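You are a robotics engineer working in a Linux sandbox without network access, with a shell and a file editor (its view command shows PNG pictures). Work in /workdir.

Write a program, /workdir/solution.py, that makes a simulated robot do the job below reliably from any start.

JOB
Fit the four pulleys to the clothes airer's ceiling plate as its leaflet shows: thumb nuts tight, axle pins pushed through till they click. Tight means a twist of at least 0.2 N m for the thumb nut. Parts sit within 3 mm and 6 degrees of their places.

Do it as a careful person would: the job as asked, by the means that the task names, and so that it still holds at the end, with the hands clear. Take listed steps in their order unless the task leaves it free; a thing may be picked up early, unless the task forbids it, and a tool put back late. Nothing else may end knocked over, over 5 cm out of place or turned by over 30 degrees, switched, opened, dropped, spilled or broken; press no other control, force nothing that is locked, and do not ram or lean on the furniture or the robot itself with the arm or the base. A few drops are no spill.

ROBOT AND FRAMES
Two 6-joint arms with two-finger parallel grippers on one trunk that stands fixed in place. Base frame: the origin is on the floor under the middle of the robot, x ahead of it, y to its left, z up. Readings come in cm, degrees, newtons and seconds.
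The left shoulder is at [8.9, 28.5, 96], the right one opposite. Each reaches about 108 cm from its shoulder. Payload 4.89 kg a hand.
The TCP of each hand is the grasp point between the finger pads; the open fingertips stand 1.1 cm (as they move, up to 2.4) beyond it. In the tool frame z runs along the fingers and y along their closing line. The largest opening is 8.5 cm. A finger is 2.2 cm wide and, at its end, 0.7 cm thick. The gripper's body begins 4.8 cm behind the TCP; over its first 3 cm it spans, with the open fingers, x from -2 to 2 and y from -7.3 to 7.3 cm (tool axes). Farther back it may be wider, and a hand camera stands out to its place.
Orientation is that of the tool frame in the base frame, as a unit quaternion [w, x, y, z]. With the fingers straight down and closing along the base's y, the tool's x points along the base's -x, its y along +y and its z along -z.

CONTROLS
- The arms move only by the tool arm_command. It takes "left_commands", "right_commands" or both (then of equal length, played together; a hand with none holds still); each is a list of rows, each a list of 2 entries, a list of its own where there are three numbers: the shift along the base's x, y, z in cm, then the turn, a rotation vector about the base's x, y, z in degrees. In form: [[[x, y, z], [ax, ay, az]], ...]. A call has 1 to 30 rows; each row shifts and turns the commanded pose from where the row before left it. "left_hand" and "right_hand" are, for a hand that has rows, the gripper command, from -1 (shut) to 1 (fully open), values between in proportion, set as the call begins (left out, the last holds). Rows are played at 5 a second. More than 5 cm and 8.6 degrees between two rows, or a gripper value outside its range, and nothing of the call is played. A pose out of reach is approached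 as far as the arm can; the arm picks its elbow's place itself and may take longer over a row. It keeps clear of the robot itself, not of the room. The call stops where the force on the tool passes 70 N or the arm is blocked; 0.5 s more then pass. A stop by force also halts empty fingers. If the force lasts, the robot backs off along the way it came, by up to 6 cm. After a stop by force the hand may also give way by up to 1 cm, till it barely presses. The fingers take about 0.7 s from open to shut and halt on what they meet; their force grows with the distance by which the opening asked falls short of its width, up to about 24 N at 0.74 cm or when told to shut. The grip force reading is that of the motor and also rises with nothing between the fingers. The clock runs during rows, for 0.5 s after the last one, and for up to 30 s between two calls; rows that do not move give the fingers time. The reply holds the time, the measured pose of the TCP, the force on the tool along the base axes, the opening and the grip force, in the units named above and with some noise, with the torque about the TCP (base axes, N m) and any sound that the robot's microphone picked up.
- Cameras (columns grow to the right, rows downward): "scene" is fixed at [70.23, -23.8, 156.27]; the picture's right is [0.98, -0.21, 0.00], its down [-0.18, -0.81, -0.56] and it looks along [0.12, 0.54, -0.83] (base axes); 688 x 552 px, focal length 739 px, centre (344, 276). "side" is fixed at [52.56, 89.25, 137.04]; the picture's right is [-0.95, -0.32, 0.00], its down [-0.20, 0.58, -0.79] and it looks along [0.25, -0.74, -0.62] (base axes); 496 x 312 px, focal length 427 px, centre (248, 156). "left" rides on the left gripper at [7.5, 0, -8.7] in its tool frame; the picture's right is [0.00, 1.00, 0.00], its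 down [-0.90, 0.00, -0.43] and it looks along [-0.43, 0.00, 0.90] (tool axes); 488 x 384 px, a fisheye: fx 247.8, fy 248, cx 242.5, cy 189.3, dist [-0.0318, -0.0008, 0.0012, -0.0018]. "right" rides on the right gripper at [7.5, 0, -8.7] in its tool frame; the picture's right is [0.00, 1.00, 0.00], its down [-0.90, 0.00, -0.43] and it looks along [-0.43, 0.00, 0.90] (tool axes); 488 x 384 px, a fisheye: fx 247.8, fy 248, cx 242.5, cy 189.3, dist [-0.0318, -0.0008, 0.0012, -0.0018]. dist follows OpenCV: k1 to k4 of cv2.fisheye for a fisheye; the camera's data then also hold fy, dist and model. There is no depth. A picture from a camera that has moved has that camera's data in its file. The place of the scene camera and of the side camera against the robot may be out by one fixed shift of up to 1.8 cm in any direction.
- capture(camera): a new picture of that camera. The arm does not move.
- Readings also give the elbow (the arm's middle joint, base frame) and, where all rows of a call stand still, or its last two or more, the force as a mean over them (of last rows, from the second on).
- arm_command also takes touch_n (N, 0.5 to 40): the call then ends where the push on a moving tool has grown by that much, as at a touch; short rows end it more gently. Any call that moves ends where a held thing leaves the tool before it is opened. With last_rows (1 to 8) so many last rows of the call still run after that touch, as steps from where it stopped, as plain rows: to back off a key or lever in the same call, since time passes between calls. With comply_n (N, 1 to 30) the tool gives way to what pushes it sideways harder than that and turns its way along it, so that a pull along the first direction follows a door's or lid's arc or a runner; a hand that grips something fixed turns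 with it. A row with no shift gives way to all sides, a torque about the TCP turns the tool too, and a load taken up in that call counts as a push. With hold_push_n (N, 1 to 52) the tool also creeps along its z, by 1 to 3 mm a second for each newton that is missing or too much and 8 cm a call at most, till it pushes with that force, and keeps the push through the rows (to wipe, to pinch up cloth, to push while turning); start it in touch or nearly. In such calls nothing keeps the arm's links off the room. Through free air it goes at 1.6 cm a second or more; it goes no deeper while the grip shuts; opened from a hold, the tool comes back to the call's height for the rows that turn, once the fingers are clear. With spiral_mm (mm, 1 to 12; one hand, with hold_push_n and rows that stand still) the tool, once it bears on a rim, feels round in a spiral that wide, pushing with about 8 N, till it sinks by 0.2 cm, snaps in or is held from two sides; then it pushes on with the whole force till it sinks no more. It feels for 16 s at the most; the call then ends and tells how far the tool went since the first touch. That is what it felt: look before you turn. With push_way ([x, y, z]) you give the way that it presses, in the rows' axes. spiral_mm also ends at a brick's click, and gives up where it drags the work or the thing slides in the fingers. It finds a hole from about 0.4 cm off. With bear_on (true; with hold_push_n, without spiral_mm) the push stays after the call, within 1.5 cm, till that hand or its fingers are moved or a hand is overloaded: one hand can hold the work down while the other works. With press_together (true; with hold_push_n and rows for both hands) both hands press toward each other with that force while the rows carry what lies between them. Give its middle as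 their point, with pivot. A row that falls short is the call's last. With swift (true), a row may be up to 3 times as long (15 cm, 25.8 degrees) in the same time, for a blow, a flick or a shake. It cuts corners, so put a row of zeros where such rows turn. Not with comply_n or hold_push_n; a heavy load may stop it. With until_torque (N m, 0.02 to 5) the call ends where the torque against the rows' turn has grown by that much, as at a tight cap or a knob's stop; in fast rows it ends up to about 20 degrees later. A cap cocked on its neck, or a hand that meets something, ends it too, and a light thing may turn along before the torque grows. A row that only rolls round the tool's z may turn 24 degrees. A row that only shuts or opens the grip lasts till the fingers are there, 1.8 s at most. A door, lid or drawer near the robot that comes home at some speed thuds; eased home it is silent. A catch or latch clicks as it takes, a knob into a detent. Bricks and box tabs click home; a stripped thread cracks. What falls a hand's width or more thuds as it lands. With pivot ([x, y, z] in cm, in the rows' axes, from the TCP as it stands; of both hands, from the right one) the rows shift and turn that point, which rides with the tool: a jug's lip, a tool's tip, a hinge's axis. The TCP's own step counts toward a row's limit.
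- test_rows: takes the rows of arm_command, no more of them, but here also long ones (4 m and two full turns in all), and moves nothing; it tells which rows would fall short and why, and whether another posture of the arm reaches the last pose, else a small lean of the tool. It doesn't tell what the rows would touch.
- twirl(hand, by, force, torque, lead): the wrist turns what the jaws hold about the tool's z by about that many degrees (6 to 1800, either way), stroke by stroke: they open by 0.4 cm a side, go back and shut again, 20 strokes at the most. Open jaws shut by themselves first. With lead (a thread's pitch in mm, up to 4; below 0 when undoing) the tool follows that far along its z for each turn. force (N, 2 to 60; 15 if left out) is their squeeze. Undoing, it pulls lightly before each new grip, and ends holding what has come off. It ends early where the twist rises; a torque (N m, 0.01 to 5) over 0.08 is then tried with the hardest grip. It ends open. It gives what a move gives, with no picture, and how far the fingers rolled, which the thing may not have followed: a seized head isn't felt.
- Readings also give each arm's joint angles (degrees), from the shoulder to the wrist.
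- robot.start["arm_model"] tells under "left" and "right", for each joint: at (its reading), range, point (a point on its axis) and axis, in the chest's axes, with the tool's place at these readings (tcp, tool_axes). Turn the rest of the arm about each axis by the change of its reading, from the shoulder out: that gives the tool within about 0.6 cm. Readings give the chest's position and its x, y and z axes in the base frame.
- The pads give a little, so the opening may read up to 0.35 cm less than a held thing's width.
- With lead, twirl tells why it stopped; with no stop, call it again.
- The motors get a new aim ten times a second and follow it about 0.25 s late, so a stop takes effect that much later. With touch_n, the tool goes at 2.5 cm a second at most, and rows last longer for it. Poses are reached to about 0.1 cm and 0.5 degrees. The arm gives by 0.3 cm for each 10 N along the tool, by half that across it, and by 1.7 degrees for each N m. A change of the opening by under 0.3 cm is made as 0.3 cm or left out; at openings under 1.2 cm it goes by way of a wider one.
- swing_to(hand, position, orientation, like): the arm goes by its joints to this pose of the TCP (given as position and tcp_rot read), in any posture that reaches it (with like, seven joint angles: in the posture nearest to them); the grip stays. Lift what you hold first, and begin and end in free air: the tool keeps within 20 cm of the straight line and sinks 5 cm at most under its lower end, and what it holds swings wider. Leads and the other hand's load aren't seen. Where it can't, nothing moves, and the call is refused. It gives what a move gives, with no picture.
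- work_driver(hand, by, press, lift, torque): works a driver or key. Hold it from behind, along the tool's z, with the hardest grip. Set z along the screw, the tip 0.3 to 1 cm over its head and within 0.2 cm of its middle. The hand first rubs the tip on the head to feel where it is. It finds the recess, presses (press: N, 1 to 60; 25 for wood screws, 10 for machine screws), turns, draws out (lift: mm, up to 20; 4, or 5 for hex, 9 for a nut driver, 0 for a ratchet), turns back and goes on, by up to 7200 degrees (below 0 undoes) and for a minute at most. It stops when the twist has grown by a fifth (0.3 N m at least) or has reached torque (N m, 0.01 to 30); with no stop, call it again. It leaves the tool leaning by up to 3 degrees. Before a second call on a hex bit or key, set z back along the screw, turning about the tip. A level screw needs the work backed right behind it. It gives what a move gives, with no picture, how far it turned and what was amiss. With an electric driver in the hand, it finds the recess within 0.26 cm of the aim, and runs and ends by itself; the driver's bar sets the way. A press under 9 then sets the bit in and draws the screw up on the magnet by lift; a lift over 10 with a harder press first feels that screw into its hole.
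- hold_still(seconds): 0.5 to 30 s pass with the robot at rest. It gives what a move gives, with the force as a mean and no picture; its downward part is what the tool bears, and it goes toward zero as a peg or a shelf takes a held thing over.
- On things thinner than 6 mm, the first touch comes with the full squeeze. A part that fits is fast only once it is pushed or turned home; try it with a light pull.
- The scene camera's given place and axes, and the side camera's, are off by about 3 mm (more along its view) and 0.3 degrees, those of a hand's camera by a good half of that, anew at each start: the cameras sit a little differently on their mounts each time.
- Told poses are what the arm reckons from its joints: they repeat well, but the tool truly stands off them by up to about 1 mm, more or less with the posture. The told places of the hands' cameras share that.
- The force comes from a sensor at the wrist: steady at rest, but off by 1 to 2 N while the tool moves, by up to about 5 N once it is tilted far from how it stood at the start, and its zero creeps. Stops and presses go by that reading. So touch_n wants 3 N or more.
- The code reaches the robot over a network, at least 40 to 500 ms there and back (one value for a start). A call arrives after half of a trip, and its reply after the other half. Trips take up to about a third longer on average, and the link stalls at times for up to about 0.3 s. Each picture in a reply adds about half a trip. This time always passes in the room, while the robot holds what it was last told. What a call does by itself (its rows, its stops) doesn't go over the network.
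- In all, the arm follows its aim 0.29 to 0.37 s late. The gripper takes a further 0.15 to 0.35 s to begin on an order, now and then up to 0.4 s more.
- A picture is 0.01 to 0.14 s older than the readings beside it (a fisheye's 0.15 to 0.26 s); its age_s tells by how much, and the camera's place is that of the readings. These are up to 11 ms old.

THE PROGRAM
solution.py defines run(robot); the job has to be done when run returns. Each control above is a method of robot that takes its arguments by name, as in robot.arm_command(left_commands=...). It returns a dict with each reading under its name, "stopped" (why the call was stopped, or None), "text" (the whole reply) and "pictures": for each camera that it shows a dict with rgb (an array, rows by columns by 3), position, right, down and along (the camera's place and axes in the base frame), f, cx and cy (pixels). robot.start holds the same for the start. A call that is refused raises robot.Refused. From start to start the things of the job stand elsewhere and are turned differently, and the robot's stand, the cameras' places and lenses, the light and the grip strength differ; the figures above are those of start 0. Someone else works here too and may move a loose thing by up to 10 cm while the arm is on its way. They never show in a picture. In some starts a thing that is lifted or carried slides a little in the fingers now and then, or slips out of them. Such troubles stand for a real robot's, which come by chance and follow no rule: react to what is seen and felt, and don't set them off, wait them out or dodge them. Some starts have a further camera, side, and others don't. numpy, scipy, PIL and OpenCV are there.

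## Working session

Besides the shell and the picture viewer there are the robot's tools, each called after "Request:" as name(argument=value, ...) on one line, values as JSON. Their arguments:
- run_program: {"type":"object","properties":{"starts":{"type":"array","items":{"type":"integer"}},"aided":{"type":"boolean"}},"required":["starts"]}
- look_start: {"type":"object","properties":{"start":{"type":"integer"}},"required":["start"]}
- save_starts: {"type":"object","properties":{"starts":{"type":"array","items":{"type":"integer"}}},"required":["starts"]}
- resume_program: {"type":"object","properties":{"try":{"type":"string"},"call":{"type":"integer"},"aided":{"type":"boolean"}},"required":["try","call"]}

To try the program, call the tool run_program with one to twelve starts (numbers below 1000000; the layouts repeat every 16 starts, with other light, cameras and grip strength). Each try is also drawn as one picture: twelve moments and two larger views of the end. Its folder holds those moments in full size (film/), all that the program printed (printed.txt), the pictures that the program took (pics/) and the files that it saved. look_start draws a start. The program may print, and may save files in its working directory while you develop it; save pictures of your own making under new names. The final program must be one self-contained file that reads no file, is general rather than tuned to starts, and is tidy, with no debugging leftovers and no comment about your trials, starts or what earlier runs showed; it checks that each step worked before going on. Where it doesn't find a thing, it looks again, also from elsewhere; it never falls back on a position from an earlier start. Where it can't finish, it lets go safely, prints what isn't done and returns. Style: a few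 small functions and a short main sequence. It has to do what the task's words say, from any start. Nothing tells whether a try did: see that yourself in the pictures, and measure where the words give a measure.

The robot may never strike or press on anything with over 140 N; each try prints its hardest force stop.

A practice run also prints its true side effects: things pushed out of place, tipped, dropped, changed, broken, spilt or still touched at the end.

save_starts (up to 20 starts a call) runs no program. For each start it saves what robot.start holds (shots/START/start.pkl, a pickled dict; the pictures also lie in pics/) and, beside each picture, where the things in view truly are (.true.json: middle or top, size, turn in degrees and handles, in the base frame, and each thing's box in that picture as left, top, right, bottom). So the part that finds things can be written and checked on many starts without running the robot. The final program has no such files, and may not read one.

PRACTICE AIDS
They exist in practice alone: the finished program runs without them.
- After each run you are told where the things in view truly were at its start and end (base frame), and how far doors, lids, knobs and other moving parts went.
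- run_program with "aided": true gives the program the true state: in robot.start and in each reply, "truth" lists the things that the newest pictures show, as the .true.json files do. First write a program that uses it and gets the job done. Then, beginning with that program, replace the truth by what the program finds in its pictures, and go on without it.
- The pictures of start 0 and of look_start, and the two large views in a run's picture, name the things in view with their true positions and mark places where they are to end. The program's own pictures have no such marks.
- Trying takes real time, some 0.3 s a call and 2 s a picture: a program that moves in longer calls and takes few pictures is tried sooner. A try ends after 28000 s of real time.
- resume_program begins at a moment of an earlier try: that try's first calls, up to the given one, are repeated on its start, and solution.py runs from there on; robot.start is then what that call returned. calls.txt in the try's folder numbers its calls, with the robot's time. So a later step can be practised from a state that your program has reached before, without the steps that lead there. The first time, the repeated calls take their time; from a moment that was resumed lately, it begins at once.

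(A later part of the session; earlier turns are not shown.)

```bash
cd /workdir && ls && wc -l src/* && cat src/a_geom.py src/b_shapes.py
```

```text
build.sh
dev
pics
resume.sh
runs
shots
solution.py
src
src_old19
start0
v
   62 src/a_geom.py
  223 src/b_shapes.py
  212 src/c_vision.py
  150 src/d_arm.py
  210 src/e_bench.py
  237 src/f_handle.py
  271 src/g_job.py
   61 src/z_dev.py
 1426 total
"""Fit four pulleys to the airer's ceiling plate: yokes, thumb nuts, wheels, axle pins.

Lengths are in cm, angles in degrees, forces in N. A pose is a 4 x 4 matrix in the base frame.
"""
from contextlib import suppress
from dataclasses import dataclass
from functools import cached_property
from itertools import combinations, islice, product
from typing import Callable, NamedTuple

import cv2
import numpy as np
from numpy.linalg import inv, norm
from scipy.ndimage import map_coordinates
from scipy.optimize import least_squares
from scipy.spatial import ConvexHull
from scipy.spatial.transform import Rotation

X, Y, Z = np.eye(3)
DOWN = np.diag([-1.0, 1.0, -1.0])


# ---------------------------------------------------------------- geometry

def turn(vector):
    return cv2.Rodrigues(np.radians(np.asarray(vector, float)))[0]


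def turn_of(rotation):
    return np.degrees(Rotation.from_matrix(rotation).as_rotvec())


def frame(position=(0, 0, 0), rotation=np.eye(3)):
    pose = np.eye(4)
    pose[:3, :3], pose[:3, 3] = rotation, position
    return pose


def at(pose, points=(0, 0, 0)):
    return np.asarray(points, float) @ pose[:3, :3].T + pose[:3, 3]


def raised(pose, height):
    return frame(height * Z) @ pose


def spun(pose, vector):
    """The pose turned about its own axes."""
    return pose @ frame(rotation=turn(vector))


def heading(pose):
    return np.degrees(np.arctan2(pose[1, 0], pose[0, 0]))


def unit(vectors):
    return vectors / (norm(vectors, axis=-1, keepdims=True) + 1e-12)


def wrap(angle, period=360):
    return (angle + period / 2) % period - period / 2


# ---------------------------------------------------------------- outlines of the parts
# An outline has a row for each edge point: place, tangent, way to the brighter side, colour
# channel. It is given in the part's own frame, as seen from the point `eye` of that frame.

GREY, BLUE, BRASS, ORANGE = range(4)


def edge_rows(points, tangents, brighter, channel):
    columns = np.broadcast_arrays(points, tangents, brighter)
    return np.hstack([*columns, np.full((len(points), 1), channel)])


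def line(start, end, brighter, count, channel=GREY):
    start, end = np.array(start, float), np.array(end, float)
    along = (np.arange(count)[:, None] + 0.5) / count
    return edge_rows(start + along * (end - start), unit(end - start), brighter, channel)


def rectangle(x0, x1, half_width, z, x_count, y_count):
    w = half_width
    return np.vstack([line([x0, -w, z], [x1, -w, z], Y, x_count),
                      line([x0, w, z], [x1, w, z], -Y, x_count),
                      line([x0, -w, z], [x0, w, z], X, y_count),
                      line([x1, -w, z], [x1, w, z], -X, y_count)])


def circle(centre, axis, radius, count, channel=GREY):
    """The rim of a dark hole."""
    angle = (np.arange(count)[:, None] + 0.5) * 2 * np.pi / count
    out = np.cos(angle) * Y + np.sin(angle) * np.cross(axis, Y)
    return edge_rows(centre + radius * out, np.cross(axis, out), out, channel)


def drum(eye, axis, radius, half_length, channel):
    """The silhouette of a short cylinder about the origin."""
    ends = []
    for side in (-1, 1):
        rim = circle(side * half_length * axis, axis, radius, 40, channel)
        sight = unit(eye - rim[:, :3])
        mantle = (sight * rim[:, 6:9]).sum(1)
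        rim[:, 6:9] = -rim[:, :3]
        ends.append(rim[((mantle > 0) != (side * sight @ axis > 0)) & (abs(mantle) > 0.05)])
    return np.vstack(ends)


def rod(eye, radius, x0, x1, count, channel):
    """The two sides of a bright cylinder along x."""
    side = unit(np.cross(X, eye))
    return np.vstack([line(x0 * X + s * radius * side, x1 * X + s * radius * side, -s * side,
                           count, channel) for s in (-1, 1)])


def plate_outline(eye):
    """Origin: middle of the top face; x toward the studs."""
    holes = [circle(y * Y, Z, 0.435, 10) for y in (-14.1, 14.1)]
    return np.vstack([rectangle(-4.5, 4.5, 15.5, 0, 14, 36), *holes])


def yoke_outline(eye):
    """Origin: under the foot, midway between the cheeks; x toward the stud hole."""
    foot = np.vstack([line([1.2, -1.5, 0.3], [6, -1.5, 0.3], Y, 10),
                      line([1.2, 1.5, 0.3], [6, 1.5, 0.3], -Y, 10),
                      line([6.01, -1.5, 0.3], [6.01, 1.5, 0.3], -X, 8),
                      circle([4.6, 0, 0.3], Z, 0.32, 10)])
    seen = foot[:, 0] - 1.2 > 3.1 * (foot[:, 0] - eye[0]) / (eye[2] - 0.3)
    return np.vstack([foot[seen], rectangle(0.75, 1.05, 1.5, 3.4, 1, 6),
                      rectangle(-1.05, -0.75, 1.5, 3.4, 1, 6)])


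def nut_outline(eye):
    """Origin: middle; z along the thread."""
    rim = circle(0.7 * Z, Z, 1.2, 24, BRASS)
    rim[:, 6:9] *= -1
    return np.vstack([rim[rim[:, 6:9] @ unit(eye) > -0.3], circle(0.7 * Z, Z, 0.28, 12)])


def wheel_outline(eye):
    """Origin: middle; x along the bore."""
    rim = drum(eye, X, 1.8, 0.55, ORANGE)
    bore = circle(np.sign(eye[0]) * 0.62 * X, X, 0.32, 12)
    return np.vstack([rim[rim[:, 2] > -0.5], bore[:12 * int(abs(unit(eye)[0]) > 0.45)]])


def pin_outline(eye):
    """Origin: middle of the head; x toward the tip."""
    rows = [rod(eye, 0.28, 1.2, 3.1, 8, BLUE)]
    for x, radius, brighter in ((-0.35, 0.7, -X), (0.35, 0.7, X), (3.35, 0.2, -X)):
        rim = circle(x * X, X, radius, 20, BLUE)
        facing = rim[:, 6:9] @ unit(eye * [0, 1, 1]) > 0.5
        rim[:, 6:9] = brighter
        rows.append(rim[facing])
    return np.vstack(rows)


def outline_at(outline, pose, eye):
    rows = outline(at(inv(pose), eye))
    rotation = pose[:3, :3].T
    return np.hstack([at(pose, rows[:, :3]), rows[:, 3:6] @ rotation, rows[:, 6:9] @ rotation,
                      rows[:, 9:]])



# ---------------------------------------------------------------- bodies of the parts

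class Solid(NamedTuple):
    """A box, or the cylinder that fills it along `axis` (0 for x, 2 for z)."""
    low: tuple
    high: tuple
    axis: int = None

    def distance(self, points):
        half = np.subtract(self.high, self.low) / 2
        off = abs(points - self.low - half)
        if self.axis is not None:
            off[..., 1] = np.hypot(off[..., 1], off[..., 2 - self.axis])
        return (off - half).max(-1)

    def edges(self, sight):
        low, high = np.array(self.low), np.array(self.high)
        if self.axis is None:
            corners = np.array(list(product(*zip(low, high))))
            ends = [pair for pair in combinations(corners, 2) if (pair[0] != pair[1]).sum() == 1]
            rims = []
        else:
            axis, radius = np.eye(3)[self.axis], high[1]
            side = radius * unit(np.cross(axis, sight))
            ends = [(low * axis + s * side, high * axis + s * side) for s in (-1, 1)]
            rims = [circle(end * axis, axis, radius, int(radius * 25)) for end in (low, high)]
        return np.vstack(rims + [line(a, b, 0 * Z, int(norm(b - a) / 0.25)) for a, b in ends])


def cylinder(axis, radius, start, end):
    low, high = np.full(3, -radius), np.full(3, radius)
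    low[axis], high[axis] = start, end
    return Solid(low, high, axis)


def distance(solids, pose, points):
    local = at(inv(pose), points)
    return np.min([solid.distance(local) for solid in solids], axis=0)


SIGHTS = unit(np.random.default_rng(0).normal(size=(500, 3)))


@dataclass(eq=False)
class Part:
    name: str
    outline: Callable
    colour: int
    solids: list
    rings: list     # holes and bands that show on it: middle, axis, radius
    lies: list      # turns into the ways that it can rest; the first is as it is laid out
    height: float   # of its origin above the bench, as it is laid out
    period: int     # it looks the same again after this turn about the vertical; 0: after any
    merit: float    # that a match of its outline must have
    pinch: tuple    # the point between the finger pads
    spins: list     # turns of its frame after which the fingers can close along y
    home: tuple     # of its origin, in the frame of a fitted yoke
    rack: Solid = None

    @cached_property
    def hull(self):
        return np.vstack([solid.edges(unit(X + Y + Z))[::2, :3] for solid in self.solids])

    @cached_property
    def middle(self):
        return (self.hull.min(0) + self.hull.max(0)) / 2

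    @cached_property
    def edges(self):
        """For each of SIGHTS, the edges that show: place from the middle, tangent, and the side
        of the tangent on which the part lies (0: on both)."""
        def covered(points, start):
            rays = points[:, None] + np.arange(start, 6, 0.15)[:, None] * sight
            return distance(self.solids, frame(), rays).min(1) < -0.03

        table = []
        for sight in SIGHTS:
            rows = np.vstack([solid.edges(sight) for solid in self.solids]
                             + [circle(*ring, int(4 + 20 * ring[2])) for ring in self.rings])
            rows = rows[~covered(rows[:, :3], 0.1)]
            places, tangents = np.hsplit(rows[np.linspace(0, len(rows) - 1, 72).astype(int), :6], 2)
            aside = 0.22 * unit(np.cross(tangents, sight))
            sides = 1.0 * covered(places + aside, -6) - covered(places - aside, -6)
            table.append(np.c_[places - self.middle, tangents, sides])
        return np.float32(table)

    def resting(self, point, rotation):
        """The pose in which it rests on the point."""
        return frame(point - (self.hull @ rotation[2]).min() * Z, rotation)


YOKE = Part("yoke", yoke_outline, BLUE,
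            solids=[Solid((-1.05, -1.5, 0), (6, 1.5, 0.3)),
                    Solid((-1.05, -1.5, 0.25), (-0.75, 1.5, 3.4)),
                    Solid((0.75, -1.5, 0.25), (1.05, 1.5, 3.4))],
            rings=[([x, 0, z], Z, 0.3) for x in (2.2, 4.6) for z in (0, 0.3)]
            + [([x, 0, 2.56], X, 0.33) for x in (-1.05, 1.05)],
            lies=[0 * X, 90 * X, -90 * X, -90 * Y, 146 * Y], height=0.0, period=360, merit=1.45,
            pinch=(0, 0, 2.0), spins=[0 * Z, 90 * Z], home=(0, 0, 0))
NUT = Part("thumb nut", nut_outline, BRASS,
           solids=[cylinder(2, 1.26, -0.3, 0.7), cylinder(2, 0.7, -0.7, -0.25)],
           rings=[(z * Z, Z, 0.28) for z in (-0.7, 0.7)],
           lies=[0 * Y, 90 * Y, -90 * Y, 180 * Y], height=0.7, period=0, merit=1.35,
           pinch=(0, 0, 0.3), spins=np.outer(range(0, 360, 10), Z), home=(4.6, 0, 1.6))
WHEEL = Part("wheel", wheel_outline, ORANGE,
             solids=[cylinder(0, 1.85, -0.63, 0.63)],
             rings=[(x * X, X, 0.32) for x in (-0.63, 0.63)],
             lies=[0 * Y, 90 * Y], height=2.4, period=180, merit=1.2,
             pinch=(0, 0, 0), spins=np.outer(range(0, 360, 20), X), home=(0, 0, 2.5),
             rack=Solid((-2.5, -2.5, -2.4), (2.5, 2.5, -0.9)))
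PIN = Part("axle pin", pin_outline, BLUE,
           solids=[cylinder(0, 0.69, -0.7, 0.7), cylinder(0, 0.28, 0.65, 3.4)],
           rings=[(x * X, X, 0.7) for x in (-0.35, 0.35)],
           lies=[0 * Y, -40 * Y], height=1.5, period=360, merit=1.35,
           pinch=(-0.3, 0, 0.13), spins=np.outer(range(0, 360, 20), X), home=(-1.75, 0, 2.56),
           rack=Solid((-1, -2.5, -1.5), (3.4, 2.5, -0.7)))
PARTS = YOKE, NUT, WHEEL, PIN
PLATE = Solid((-4.5, -15.5, -0.4), (4.5, 15.5, 0))
STUD = Solid((4.3, -0.3, 0), (4.9, 0.3, 1.5))   # in the frame of its yoke
STATIONS = 10.8, 3.6, -3.6, -10.8   # along the plate, from the robot's left to its right
```

```bash
cd /workdir && cat src/c_vision.py src/d_arm.py
```

```text
# ---------------------------------------------------------------- vision

def blur(image, sigma):
    return cv2.GaussianBlur(image, (0, 0), sigma)


class View:
    """A fisheye picture of a hand's camera. `mount` corrects the camera's told pose."""

    def __init__(self, picture, gap, mount):
        u, _, v = np.linalg.svd(np.array([picture[k] for k in ("right", "down", "along")]).T)
        self.told = frame(picture["position"], u @ v)
        self.focal = np.array([picture["f"], picture["fy"]])
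        self.centre = np.array([picture["cx"], picture["cy"]])
        self.distortion = np.r_[picture["dist"][::-1], 1]
        self.gap = gap
        self.correct(mount)
        rgb = picture["rgb"].astype(np.float32)
        rgb /= np.median((rgb / (rgb.mean(2, keepdims=True) + 1e-3))[20:200, 80:-80], axis=(0, 1)) * 100
        r, g, b = np.moveaxis(rgb, 2, 0)
        self.rgb = rgb
        self.channels = np.array([rgb.mean(2), b, np.clip(2 * g - r - 1.2 * b, 0, None),
                                  np.clip(np.minimum(r - 1.5 * g, 2 * (g - b)), 0, None)])

    def correct(self, mount):
        self.pose = self.told @ frame(mount[:3], turn(mount[3:]))
        self.eye = at(self.pose)

    def pixels(self, points):
        q = (points - self.eye) @ self.pose[:3, :3]
        across = np.hypot(q[..., 0], q[..., 1]) + 1e-9
        angle = np.arctan2(across, q[..., 2])
        scale = angle * np.polyval(self.distortion, angle ** 2) / across
        return q[..., :2] * scale[..., None] * self.focal + self.centre

    def shows(self, pixels):
        """Which pixels lie in the picture and clear of the gripper."""
        u, v = np.moveaxis((pixels - self.centre) / self.focal, -1, 0)
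        between = (abs(u) < 0.035 * self.gap) & (v < 0.52)
        return (np.hypot(u, v) < 0.94) & (v > -0.74) & ((v < 0.08) | between)

    def sample(self, channel, pixels):
        index = np.broadcast_arrays(channel, pixels[..., 1], pixels[..., 0])
        return map_coordinates(self.channels, index, order=1, mode="nearest")

    def lookup(self, image, pixels):
        values = cv2.remap(image, np.float32(pixels), None, cv2.INTER_LINEAR)
        return np.atleast_3d(values) * self.shows(pixels)[..., None]

    def layers(self, colour):
        """For each pixel: the edge's direction (cosine and sine of twice its angle), the way in
        which it gets more like the colour (steel, brass, the wheels' plastic), and how like it is."""
        def ramp(values, none, full):
            return np.clip((values - none) / (full - none), 0, 1)

        r, g, b = np.moveaxis(blur(self.rgb, 0.7) + 0.02, 2, 0)
        tint = {BLUE: ramp(b / r, 0.9, 0.98) * ramp(b / np.percentile(g[20:200, 80:-80], 25), 1.25, 1.6),
                BRASS: ramp(b / g, 0.65, 0.5) * ramp(g / r, 0.55, 0.62) * ramp(g / r, 0.98, 0.9),
                ORANGE: ramp(g / r, 0.62, 0.55) * ramp(b / g, 0.95, 0.85)}[colour]
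        tint = blur(tint, 1.5)
        rise = np.dstack(np.gradient(tint)[::-1])
        dy, dx = np.gradient(blur(np.sqrt(self.rgb), 0.7), axis=(0, 1))
        grain = np.dstack([(dx * dx - dy * dy).sum(2), (2 * dx * dy).sum(2)])
        return np.dstack([grain / ((dx * dx + dy * dy).sum(2, keepdims=True) + 0.04 ** 2),
                          rise / np.sqrt((rise ** 2).sum(2, keepdims=True) + 0.1 ** 2), tint])

    def slopes(self, channel, grid):
        """Directions of a channel's edges on a level grid of points, weak edges shorter."""
        pixels = self.pixels(grid).astype(np.float32)
        top = cv2.remap(self.channels[channel], pixels, None, cv2.INTER_LINEAR)
        slope = np.array(np.gradient(blur(top, 0.7)))
        return slope / np.sqrt((slope ** 2).sum(0) + 0.05 ** 2) * self.shows(pixels)


def scan(view, outline, centre, reach, yaws, step, count=1):
    """The best matches (score, pose) of a level part within `reach` of `centre`."""
    cells = int(reach / step)
    margin = int(norm(outline(20 * Z - 5 * X)[:, :2], axis=1).max() / step * 1.3) + 2
    ticks = np.arange(-cells - margin, cells + margin + 1) * step
    plane = np.dstack([*np.meshgrid(ticks, ticks, indexing="ij"), np.zeros((len(ticks),) * 2)])
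    size, fields = 2 * cells + 1, {}
    scores = np.zeros((len(yaws), size, size), np.float32)
    for score, yaw in zip(scores, yaws):
        rows = outline_at(outline, frame(rotation=turn(yaw * Z)), view.eye - centre)
        for row in rows:
            level = round(row[2] / step) * step if reach > 5 else round(row[2], 1)
            key = int(row[9]), level
            if key not in fields:
                fields[key] = view.slopes(key[0], plane + centre + level * Z)
            sight = view.eye - centre - row[:3]
            tangent, brighter = (w[:2] - sight[:2] * w[2] / sight[2] for w in (row[3:6], row[6:9]))
            normal = unit(tangent[::-1] * [1, -1])
            normal *= np.sign(normal @ brighter) / len(rows)
            i, j = np.round(row[:2] / step).astype(int) + margin
            along_x, along_y = fields[key][:, i:i + size, j:j + size]
            score += float(normal[0]) * along_x + float(normal[1]) * along_y
    best, matches = scores.max(0), []
    for _ in range(count):
        i, j = np.unravel_index(best.argmax(), best.shape)
        place = centre + np.array([i - cells, j - cells, 0]) * step
        matches.append((best[i, j], frame(place, turn(yaws[scores[:, i, j].argmax()] * Z))))
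        cv2.circle(best, (int(j), int(i)), int(2.2 / step), -1, -1)
    return matches


def find_edges(view, rows, window):
    """For each visible outline point: the row, the edge's pixel, its normal, whether it is there."""
    rows = rows[view.shows(view.pixels(rows[:, :3]))]
    pixel = view.pixels(rows[:, :3])
    tangent, brighter = (view.pixels(rows[:, :3] + 0.01 * rows[:, k:k + 3]) - pixel for k in (3, 6))
    normal = unit(tangent[:, ::-1] * [1, -1])
    normal *= np.sign((normal * brighter).sum(1))[:, None]
    offsets = np.arange(-window - 0.75, window + 0.8, 0.25)
    path = pixel[:, None] + offsets[:, None] * normal[:, None]
    values = np.mean([view.sample(rows[:, 9:], path + s * unit(tangent)[:, None])
                      for s in (-0.7, 0, 0.7)], axis=0)
    rise = values[:, 6:] - values[:, :-6]
    strength = rise.max(1)
    weight = np.clip(rise - 0.7 * strength[:, None], 0, None) + 1e-9
    weight *= abs(np.arange(rise.shape[1]) - rise.argmax(1)[:, None]) < 6
    offset = weight @ offsets[3:-3] / weight.sum(1)
    found = (strength > 0.06) & (abs(offset) < window - 0.2)
    return rows, pixel + offset[:, None] * normal, normal, found


def refine(views, outline, pose, freedom, mount=None, windows=(4, 2.5, 2)):
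    """Fit the pose to the edges in the views. `freedom` is how far it may shift and turn along its
    own axes. A given `mount` is fitted too, in place. Gives the pose and the share of edges met."""
    spread = np.r_[freedom, [] if mount is None else [0.2] * 3 + [0.3] * 3]
    change = np.zeros(len(spread))

    def moved(change):
        step = change * spread
        if mount is not None:
            mount[:] = step[6:]
            for view in views:
                view.correct(mount)
        return pose @ frame(step[:3], turn(step[3:6]))

    def misses(change):
        placed = moved(change)
        return np.concatenate([((view.pixels(at(placed, points)) - pixels) * normals).sum(1)
                               for view, points, pixels, normals in seen])

    for window in windows:
        placed, seen, total = moved(change), [], 0
        for view in views:
            rows, pixels, normals, found = find_edges(view, outline_at(outline, placed, view.eye), window)
            seen.append((view, at(inv(placed), rows[found, :3]), pixels[found], normals[found]))
            total += len(rows)
        change = least_squares(lambda c: np.r_[misses(c), 0.4 * c], change, loss="soft_l1",
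                               f_scale=0.4).x
    return moved(change), (abs(misses(change)) < 0.9).sum() / max(total, 16)



def likeness(views, images, part, rotations, middles):
    """How well the part's edges and colour meet the views' in each of many poses."""
    score = 0
    for view, image in zip(views, images):
        sights = np.einsum("nji,nj->ni", rotations, view.eye - middles)
        rows = part.edges[(sights @ SIGHTS.T).argmax(1)]
        points, tangents = (rows[..., k:k + 3] @ rotations.transpose(0, 2, 1) for k in (0, 3))
        pixels = view.pixels(points + middles[:, None])
        ahead = view.pixels(points + middles[:, None] + 0.05 * tangents)
        u, v = np.moveaxis(unit(ahead - pixels), 2, 0)
        cosine, sine, rise_u, rise_v, tint = np.moveaxis(view.lookup(image, pixels), 2, 0)
        score += (cosine * (v * v - u * u) - 2 * sine * u * v + WT * tint
                  + WS * rows[..., 6] * (rise_v * u - rise_u * v)).mean(1)
    return score / len(views)
WT, WS = 0.3, 0.6  # dev


def search(views, part, seeds, level, others):
    """The best match (score, pose) of a part in any lie, near the seeds and off the `others`."""
    def jiggled(rotations, vectors):
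        return Rotation.from_rotvec(vectors.reshape(-1, 3)).as_matrix() @ rotations

    def lowest(rotations):
        return (rotations[:, 2] @ (part.hull - part.middle).T).min(1)

    def scored(rotations, middles):
        sunk = np.clip(level - 0.15 - middles[:, 2] - lowest(rotations), 0, None)
        known = (norm(middles[:, None] - np.reshape(others, (-1, 3)), axis=2) < 1.2).any(1)
        return likeness(views, images, part, rotations, middles) - sunk - known

    random, count, size = np.random.default_rng(), 30000, np.ptp(part.hull, axis=0).max()
    layers = [view.layers(part.colour) for view in views]
    patches = [blur(layer[..., 4], 3) * (1 - blur(layer[..., 4], 5 * size)) for layer in layers]
    weights = np.prod([view.lookup(patch, view.pixels(seeds[None])) + 0.03
                       for view, patch in zip(views, patches)], axis=0).ravel()
    rotations = random.choice([turn(lie) for lie in part.lies[:1] + part.lies], count)
    rotations = jiggled(rotations, np.outer(random.uniform(0, 2 * np.pi, count), Z))
    rotations = jiggled(rotations, random.normal(size=(count, 3)) * random.uniform(0, 0.5, (count, 1)))
    middles = random.choice(seeds, count, p=weights / weights.sum())
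    middles += random.normal(size=(count, 3)) * size / 8
    middles[:, 2] = level - lowest(rotations) + abs(random.normal(size=count)) * 0.7
    for step, keep in zip(np.geomspace(0.45, 0.025, 12), np.geomspace(600, 5, 12).astype(int)):
        images = [blur(layer, 7 * step + 0.3) for layer in layers]
        best = np.argsort(-scored(rotations, middles))[:keep]
        for _ in range(2):
            brood = max(8, 1200 // keep)
            noise = random.normal(size=(2, brood, keep, 3)) * random.uniform(0.2, 1, (2, brood, keep, 1))
            noise[:, 0] = 0
            rotations = jiggled(np.tile(rotations[best], (brood, 1, 1)), noise[0] * 2 * step / size)
            middles = (middles[best] + noise[1] * step).reshape(-1, 3)
            scores = scored(rotations, middles)
            best = scores.reshape(brood, keep).argmax(0) * keep + np.arange(keep)
        rotations, middles, scores = rotations[best], middles[best], scores[best]
    best = scores.argmax()
    return scores[best], frame(middles[best], rotations[best]) @ frame(-part.middle)

# ---------------------------------------------------------------- arms

FINGER = 2.3   # how far the fingertips stand beyond the TCP
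PARKED = {"left": frame((55, 40, 100), DOWN), "right": frame((38, -26, 100), DOWN)}


class Setback(Exception):
    """A step did not work out and has to be begun again."""


def require(condition, complaint):
    if not condition:
        raise Setback(complaint)


def attitude(yaw, lean=(0, 0, 0)):
    """The tool pointing down, turned by yaw about the vertical and then tipped by `lean`."""
    return turn(lean) @ turn(yaw * Z) @ DOWN


def yaw_and_lean(pose):
    fingers = pose[:3, 2]
    lean = unit(np.cross(-Z, fingers)) * np.degrees(np.arccos(np.clip(-fingers[2], -1, 1)))
    return heading(turn(-lean) @ pose[:3, :3] @ DOWN), lean


def hand_points(opening):
    """Points on the fingers, the gripper's body, the wrist and the camera, in the tool's frame."""
    fingers = [(x, side * (opening / 2 + y), z) for x in np.linspace(-1.1, 1.1, 5) for side in (-1, 1)
               for y, z in ((0, FINGER), (0.7, FINGER), (0, 1.5), (0.7, 1.5), (0, 0.7), (0.8, 0.7),
                            (0, -0.3), (1.2, -0.3), (2.2, -1.7), (3.2, -3.2))]
    body = product((-2, 2), np.linspace(-7.3, 7.3, 9), (-4.8, -7.8))
    wrist = product((-4, 4), (-4, 0, 4), (-12, -16, -20))
    camera = product((5.5, 9.5), (-2, 2), (-8, -11))
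    return np.array([*fingers, *body, *wrist, *camera])


class Arm:
    def __init__(self, robot, hand):
        self.robot, self.hand, self.reply = robot, hand, robot.start
        self.mount = np.zeros(6)
        self.load = None   # the Grip on the part that it holds
        self.post = None   # where it holds the plate down
        model, joints = robot.start["arm_model"][hand], [0, 1, 3, 4, 5, 6]
        chest = frame(robot.start["chest position"], np.transpose(robot.start["chest axes"]))
        self.rest, self.ranges = (np.array(model[key])[joints] for key in ("at", "range"))
        self.pivots = at(chest, model["point"])[joints]
        self.axes = unit(np.array(model["axis"])[joints] @ chest[:3, :3].T)
        self.rest_pose = chest @ frame(model["tcp"], np.transpose(model["tool_axes"]))

    def read(self, name):
        return np.array(self.reply[f"{self.hand}_{name}"])

    def pose(self):
        w, *xyz = self.read("tcp_rot")
        return frame(self.read("position"), Rotation.from_quat([*xyz, w]).as_matrix())

    def joints_for(self, target):
        """Joint angles that reach the pose, or None."""
        angles = self.rest.astype(float)
        for _ in range(16):
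            chain, pivots, axes = np.eye(4), [], []
            for pivot, axis, angle in zip(self.pivots, self.axes, angles - self.rest):
                pivots.append(at(chain, pivot))
                axes.append(chain[:3, :3] @ axis)
                chain = chain @ frame(pivot, turn(angle * axis)) @ frame(-pivot)
            tool = chain @ self.rest_pose
            miss = np.r_[at(target) - at(tool), 0.35 * turn_of((target @ inv(tool))[:3, :3])]
            if norm(miss) < 0.02:
                return np.r_[angles[:5], wrap(angles[5])]
            gains = np.vstack([np.cross(axes, at(tool) - pivots).T, 20 * np.transpose(axes)])
            step = np.degrees(np.linalg.solve(gains.T @ gains + 0.3 * np.eye(6), gains.T @ miss))
            angles += step * min(1, 25 / abs(step[:5]).max())
            angles[2] = max(angles[2], 2)
        return None

    def reaches(self, target, headroom=7):
        """Whether the arm gets to the pose and straight above it, with the elbow still bent."""
        for height in (0, headroom):
            angles = self.joints_for(raised(target, height))
            if angles is None or angles[2] < 16 or (abs(angles - self.ranges.mean(1))
                                                    > np.ptp(self.ranges, axis=1) / 2 - 2).any():
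                return False
        return True

    def unwound(self, yaw, angles):
        """The yaw plus the whole turns with which the wrist joint stands at its angle."""
        return yaw + 360 * round((angles[[0, -1]] @ self.axes[[0, -1], 2] - yaw) / 360)

    def play(self, rows, opening=None, **options):
        """Play rows of (shift, turn). Tells whether they ran to their end."""
        if opening is not None:
            options[f"{self.hand}_hand"] = float(np.clip(opening / 4.25 - 1, -1, 1))
        for first in range(0, len(rows), 30):
            options[f"{self.hand}_commands"] = np.array(rows[first:first + 30], float).tolist()
            self.reply = self.robot.arm_command(**options)
            if self.reply["stopped"]:
                require(not self.slipped(), "the part slipped out of the fingers")
                return False
        return True

    def slipped(self):
        lost = "left the tool" in (self.reply["stopped"] or "")
        return self.load is not None and (lost or abs(self.read("width") - self.load.width) > 0.45)

    def shift(self, way, step=4.5, **options):
        count = int(norm(way) / step) + 1
        return self.play([(way / count, 0 * Z)] * count, **options)

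    def grip(self, opening):
        self.play([(0 * Z, 0 * Z)] * 2, opening)
        return float(self.read("width"))

    def path(self, target, step=4.5):
        """Poses on the straight way to the target, a row apart."""
        start, angles = self.pose(), self.joints_for(target)
        require(angles is not None, "a pose is out of reach")
        (yaw0, lean0), (yaw1, lean1) = yaw_and_lean(start), yaw_and_lean(target)
        yaw0, yaw1 = self.unwound(yaw0, self.read("joint angles")), self.unwound(yaw1, angles)
        length, angle = norm(at(target) - at(start)), abs(yaw1 - yaw0) + norm(lean1 - lean0)
        knots = np.linspace([*at(start), yaw0, *lean0], [*at(target), yaw1, *lean1],
                            int(max(length / step, angle / 8.4)) + 2)
        return [frame(knot[:3], attitude(knot[3], knot[4:])) for knot in knots]

    def follow(self, poses, opening=None):
        rows = [(at(b) - at(a), turn_of((b @ inv(a))[:3, :3])) for a, b in zip(poses, poses[1:])]
        require(self.play(rows + [(0 * Z, 0 * Z)], opening), "the arm was stopped on its way")
        require(norm(at(self.pose()) - at(poses[-1])) < 1, "the arm fell short")

    def go(self, target, opening=None):
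        self.follow(self.path(target), opening)

    def aim(self, target, opening=None):
        """Go to the pose and take out what the arm then still stands off."""
        for _ in range(3):
            self.go(target, opening)
            miss, opening = inv(target) @ self.pose(), None
            if norm(at(miss)) < 0.06 and norm(turn_of(miss[:3, :3])) < 0.4:
                break

    def give(self, force):
        """How far the arm gives under a force on the tool."""
        fingers = self.pose()[:3, 2]
        return 0.028 * force + 0.012 * (force @ fingers) * fingers

    def look(self):
        picture = self.robot.capture(camera=self.hand)["pictures"][self.hand]
        return View(picture, float(self.read("width")), self.mount)
```

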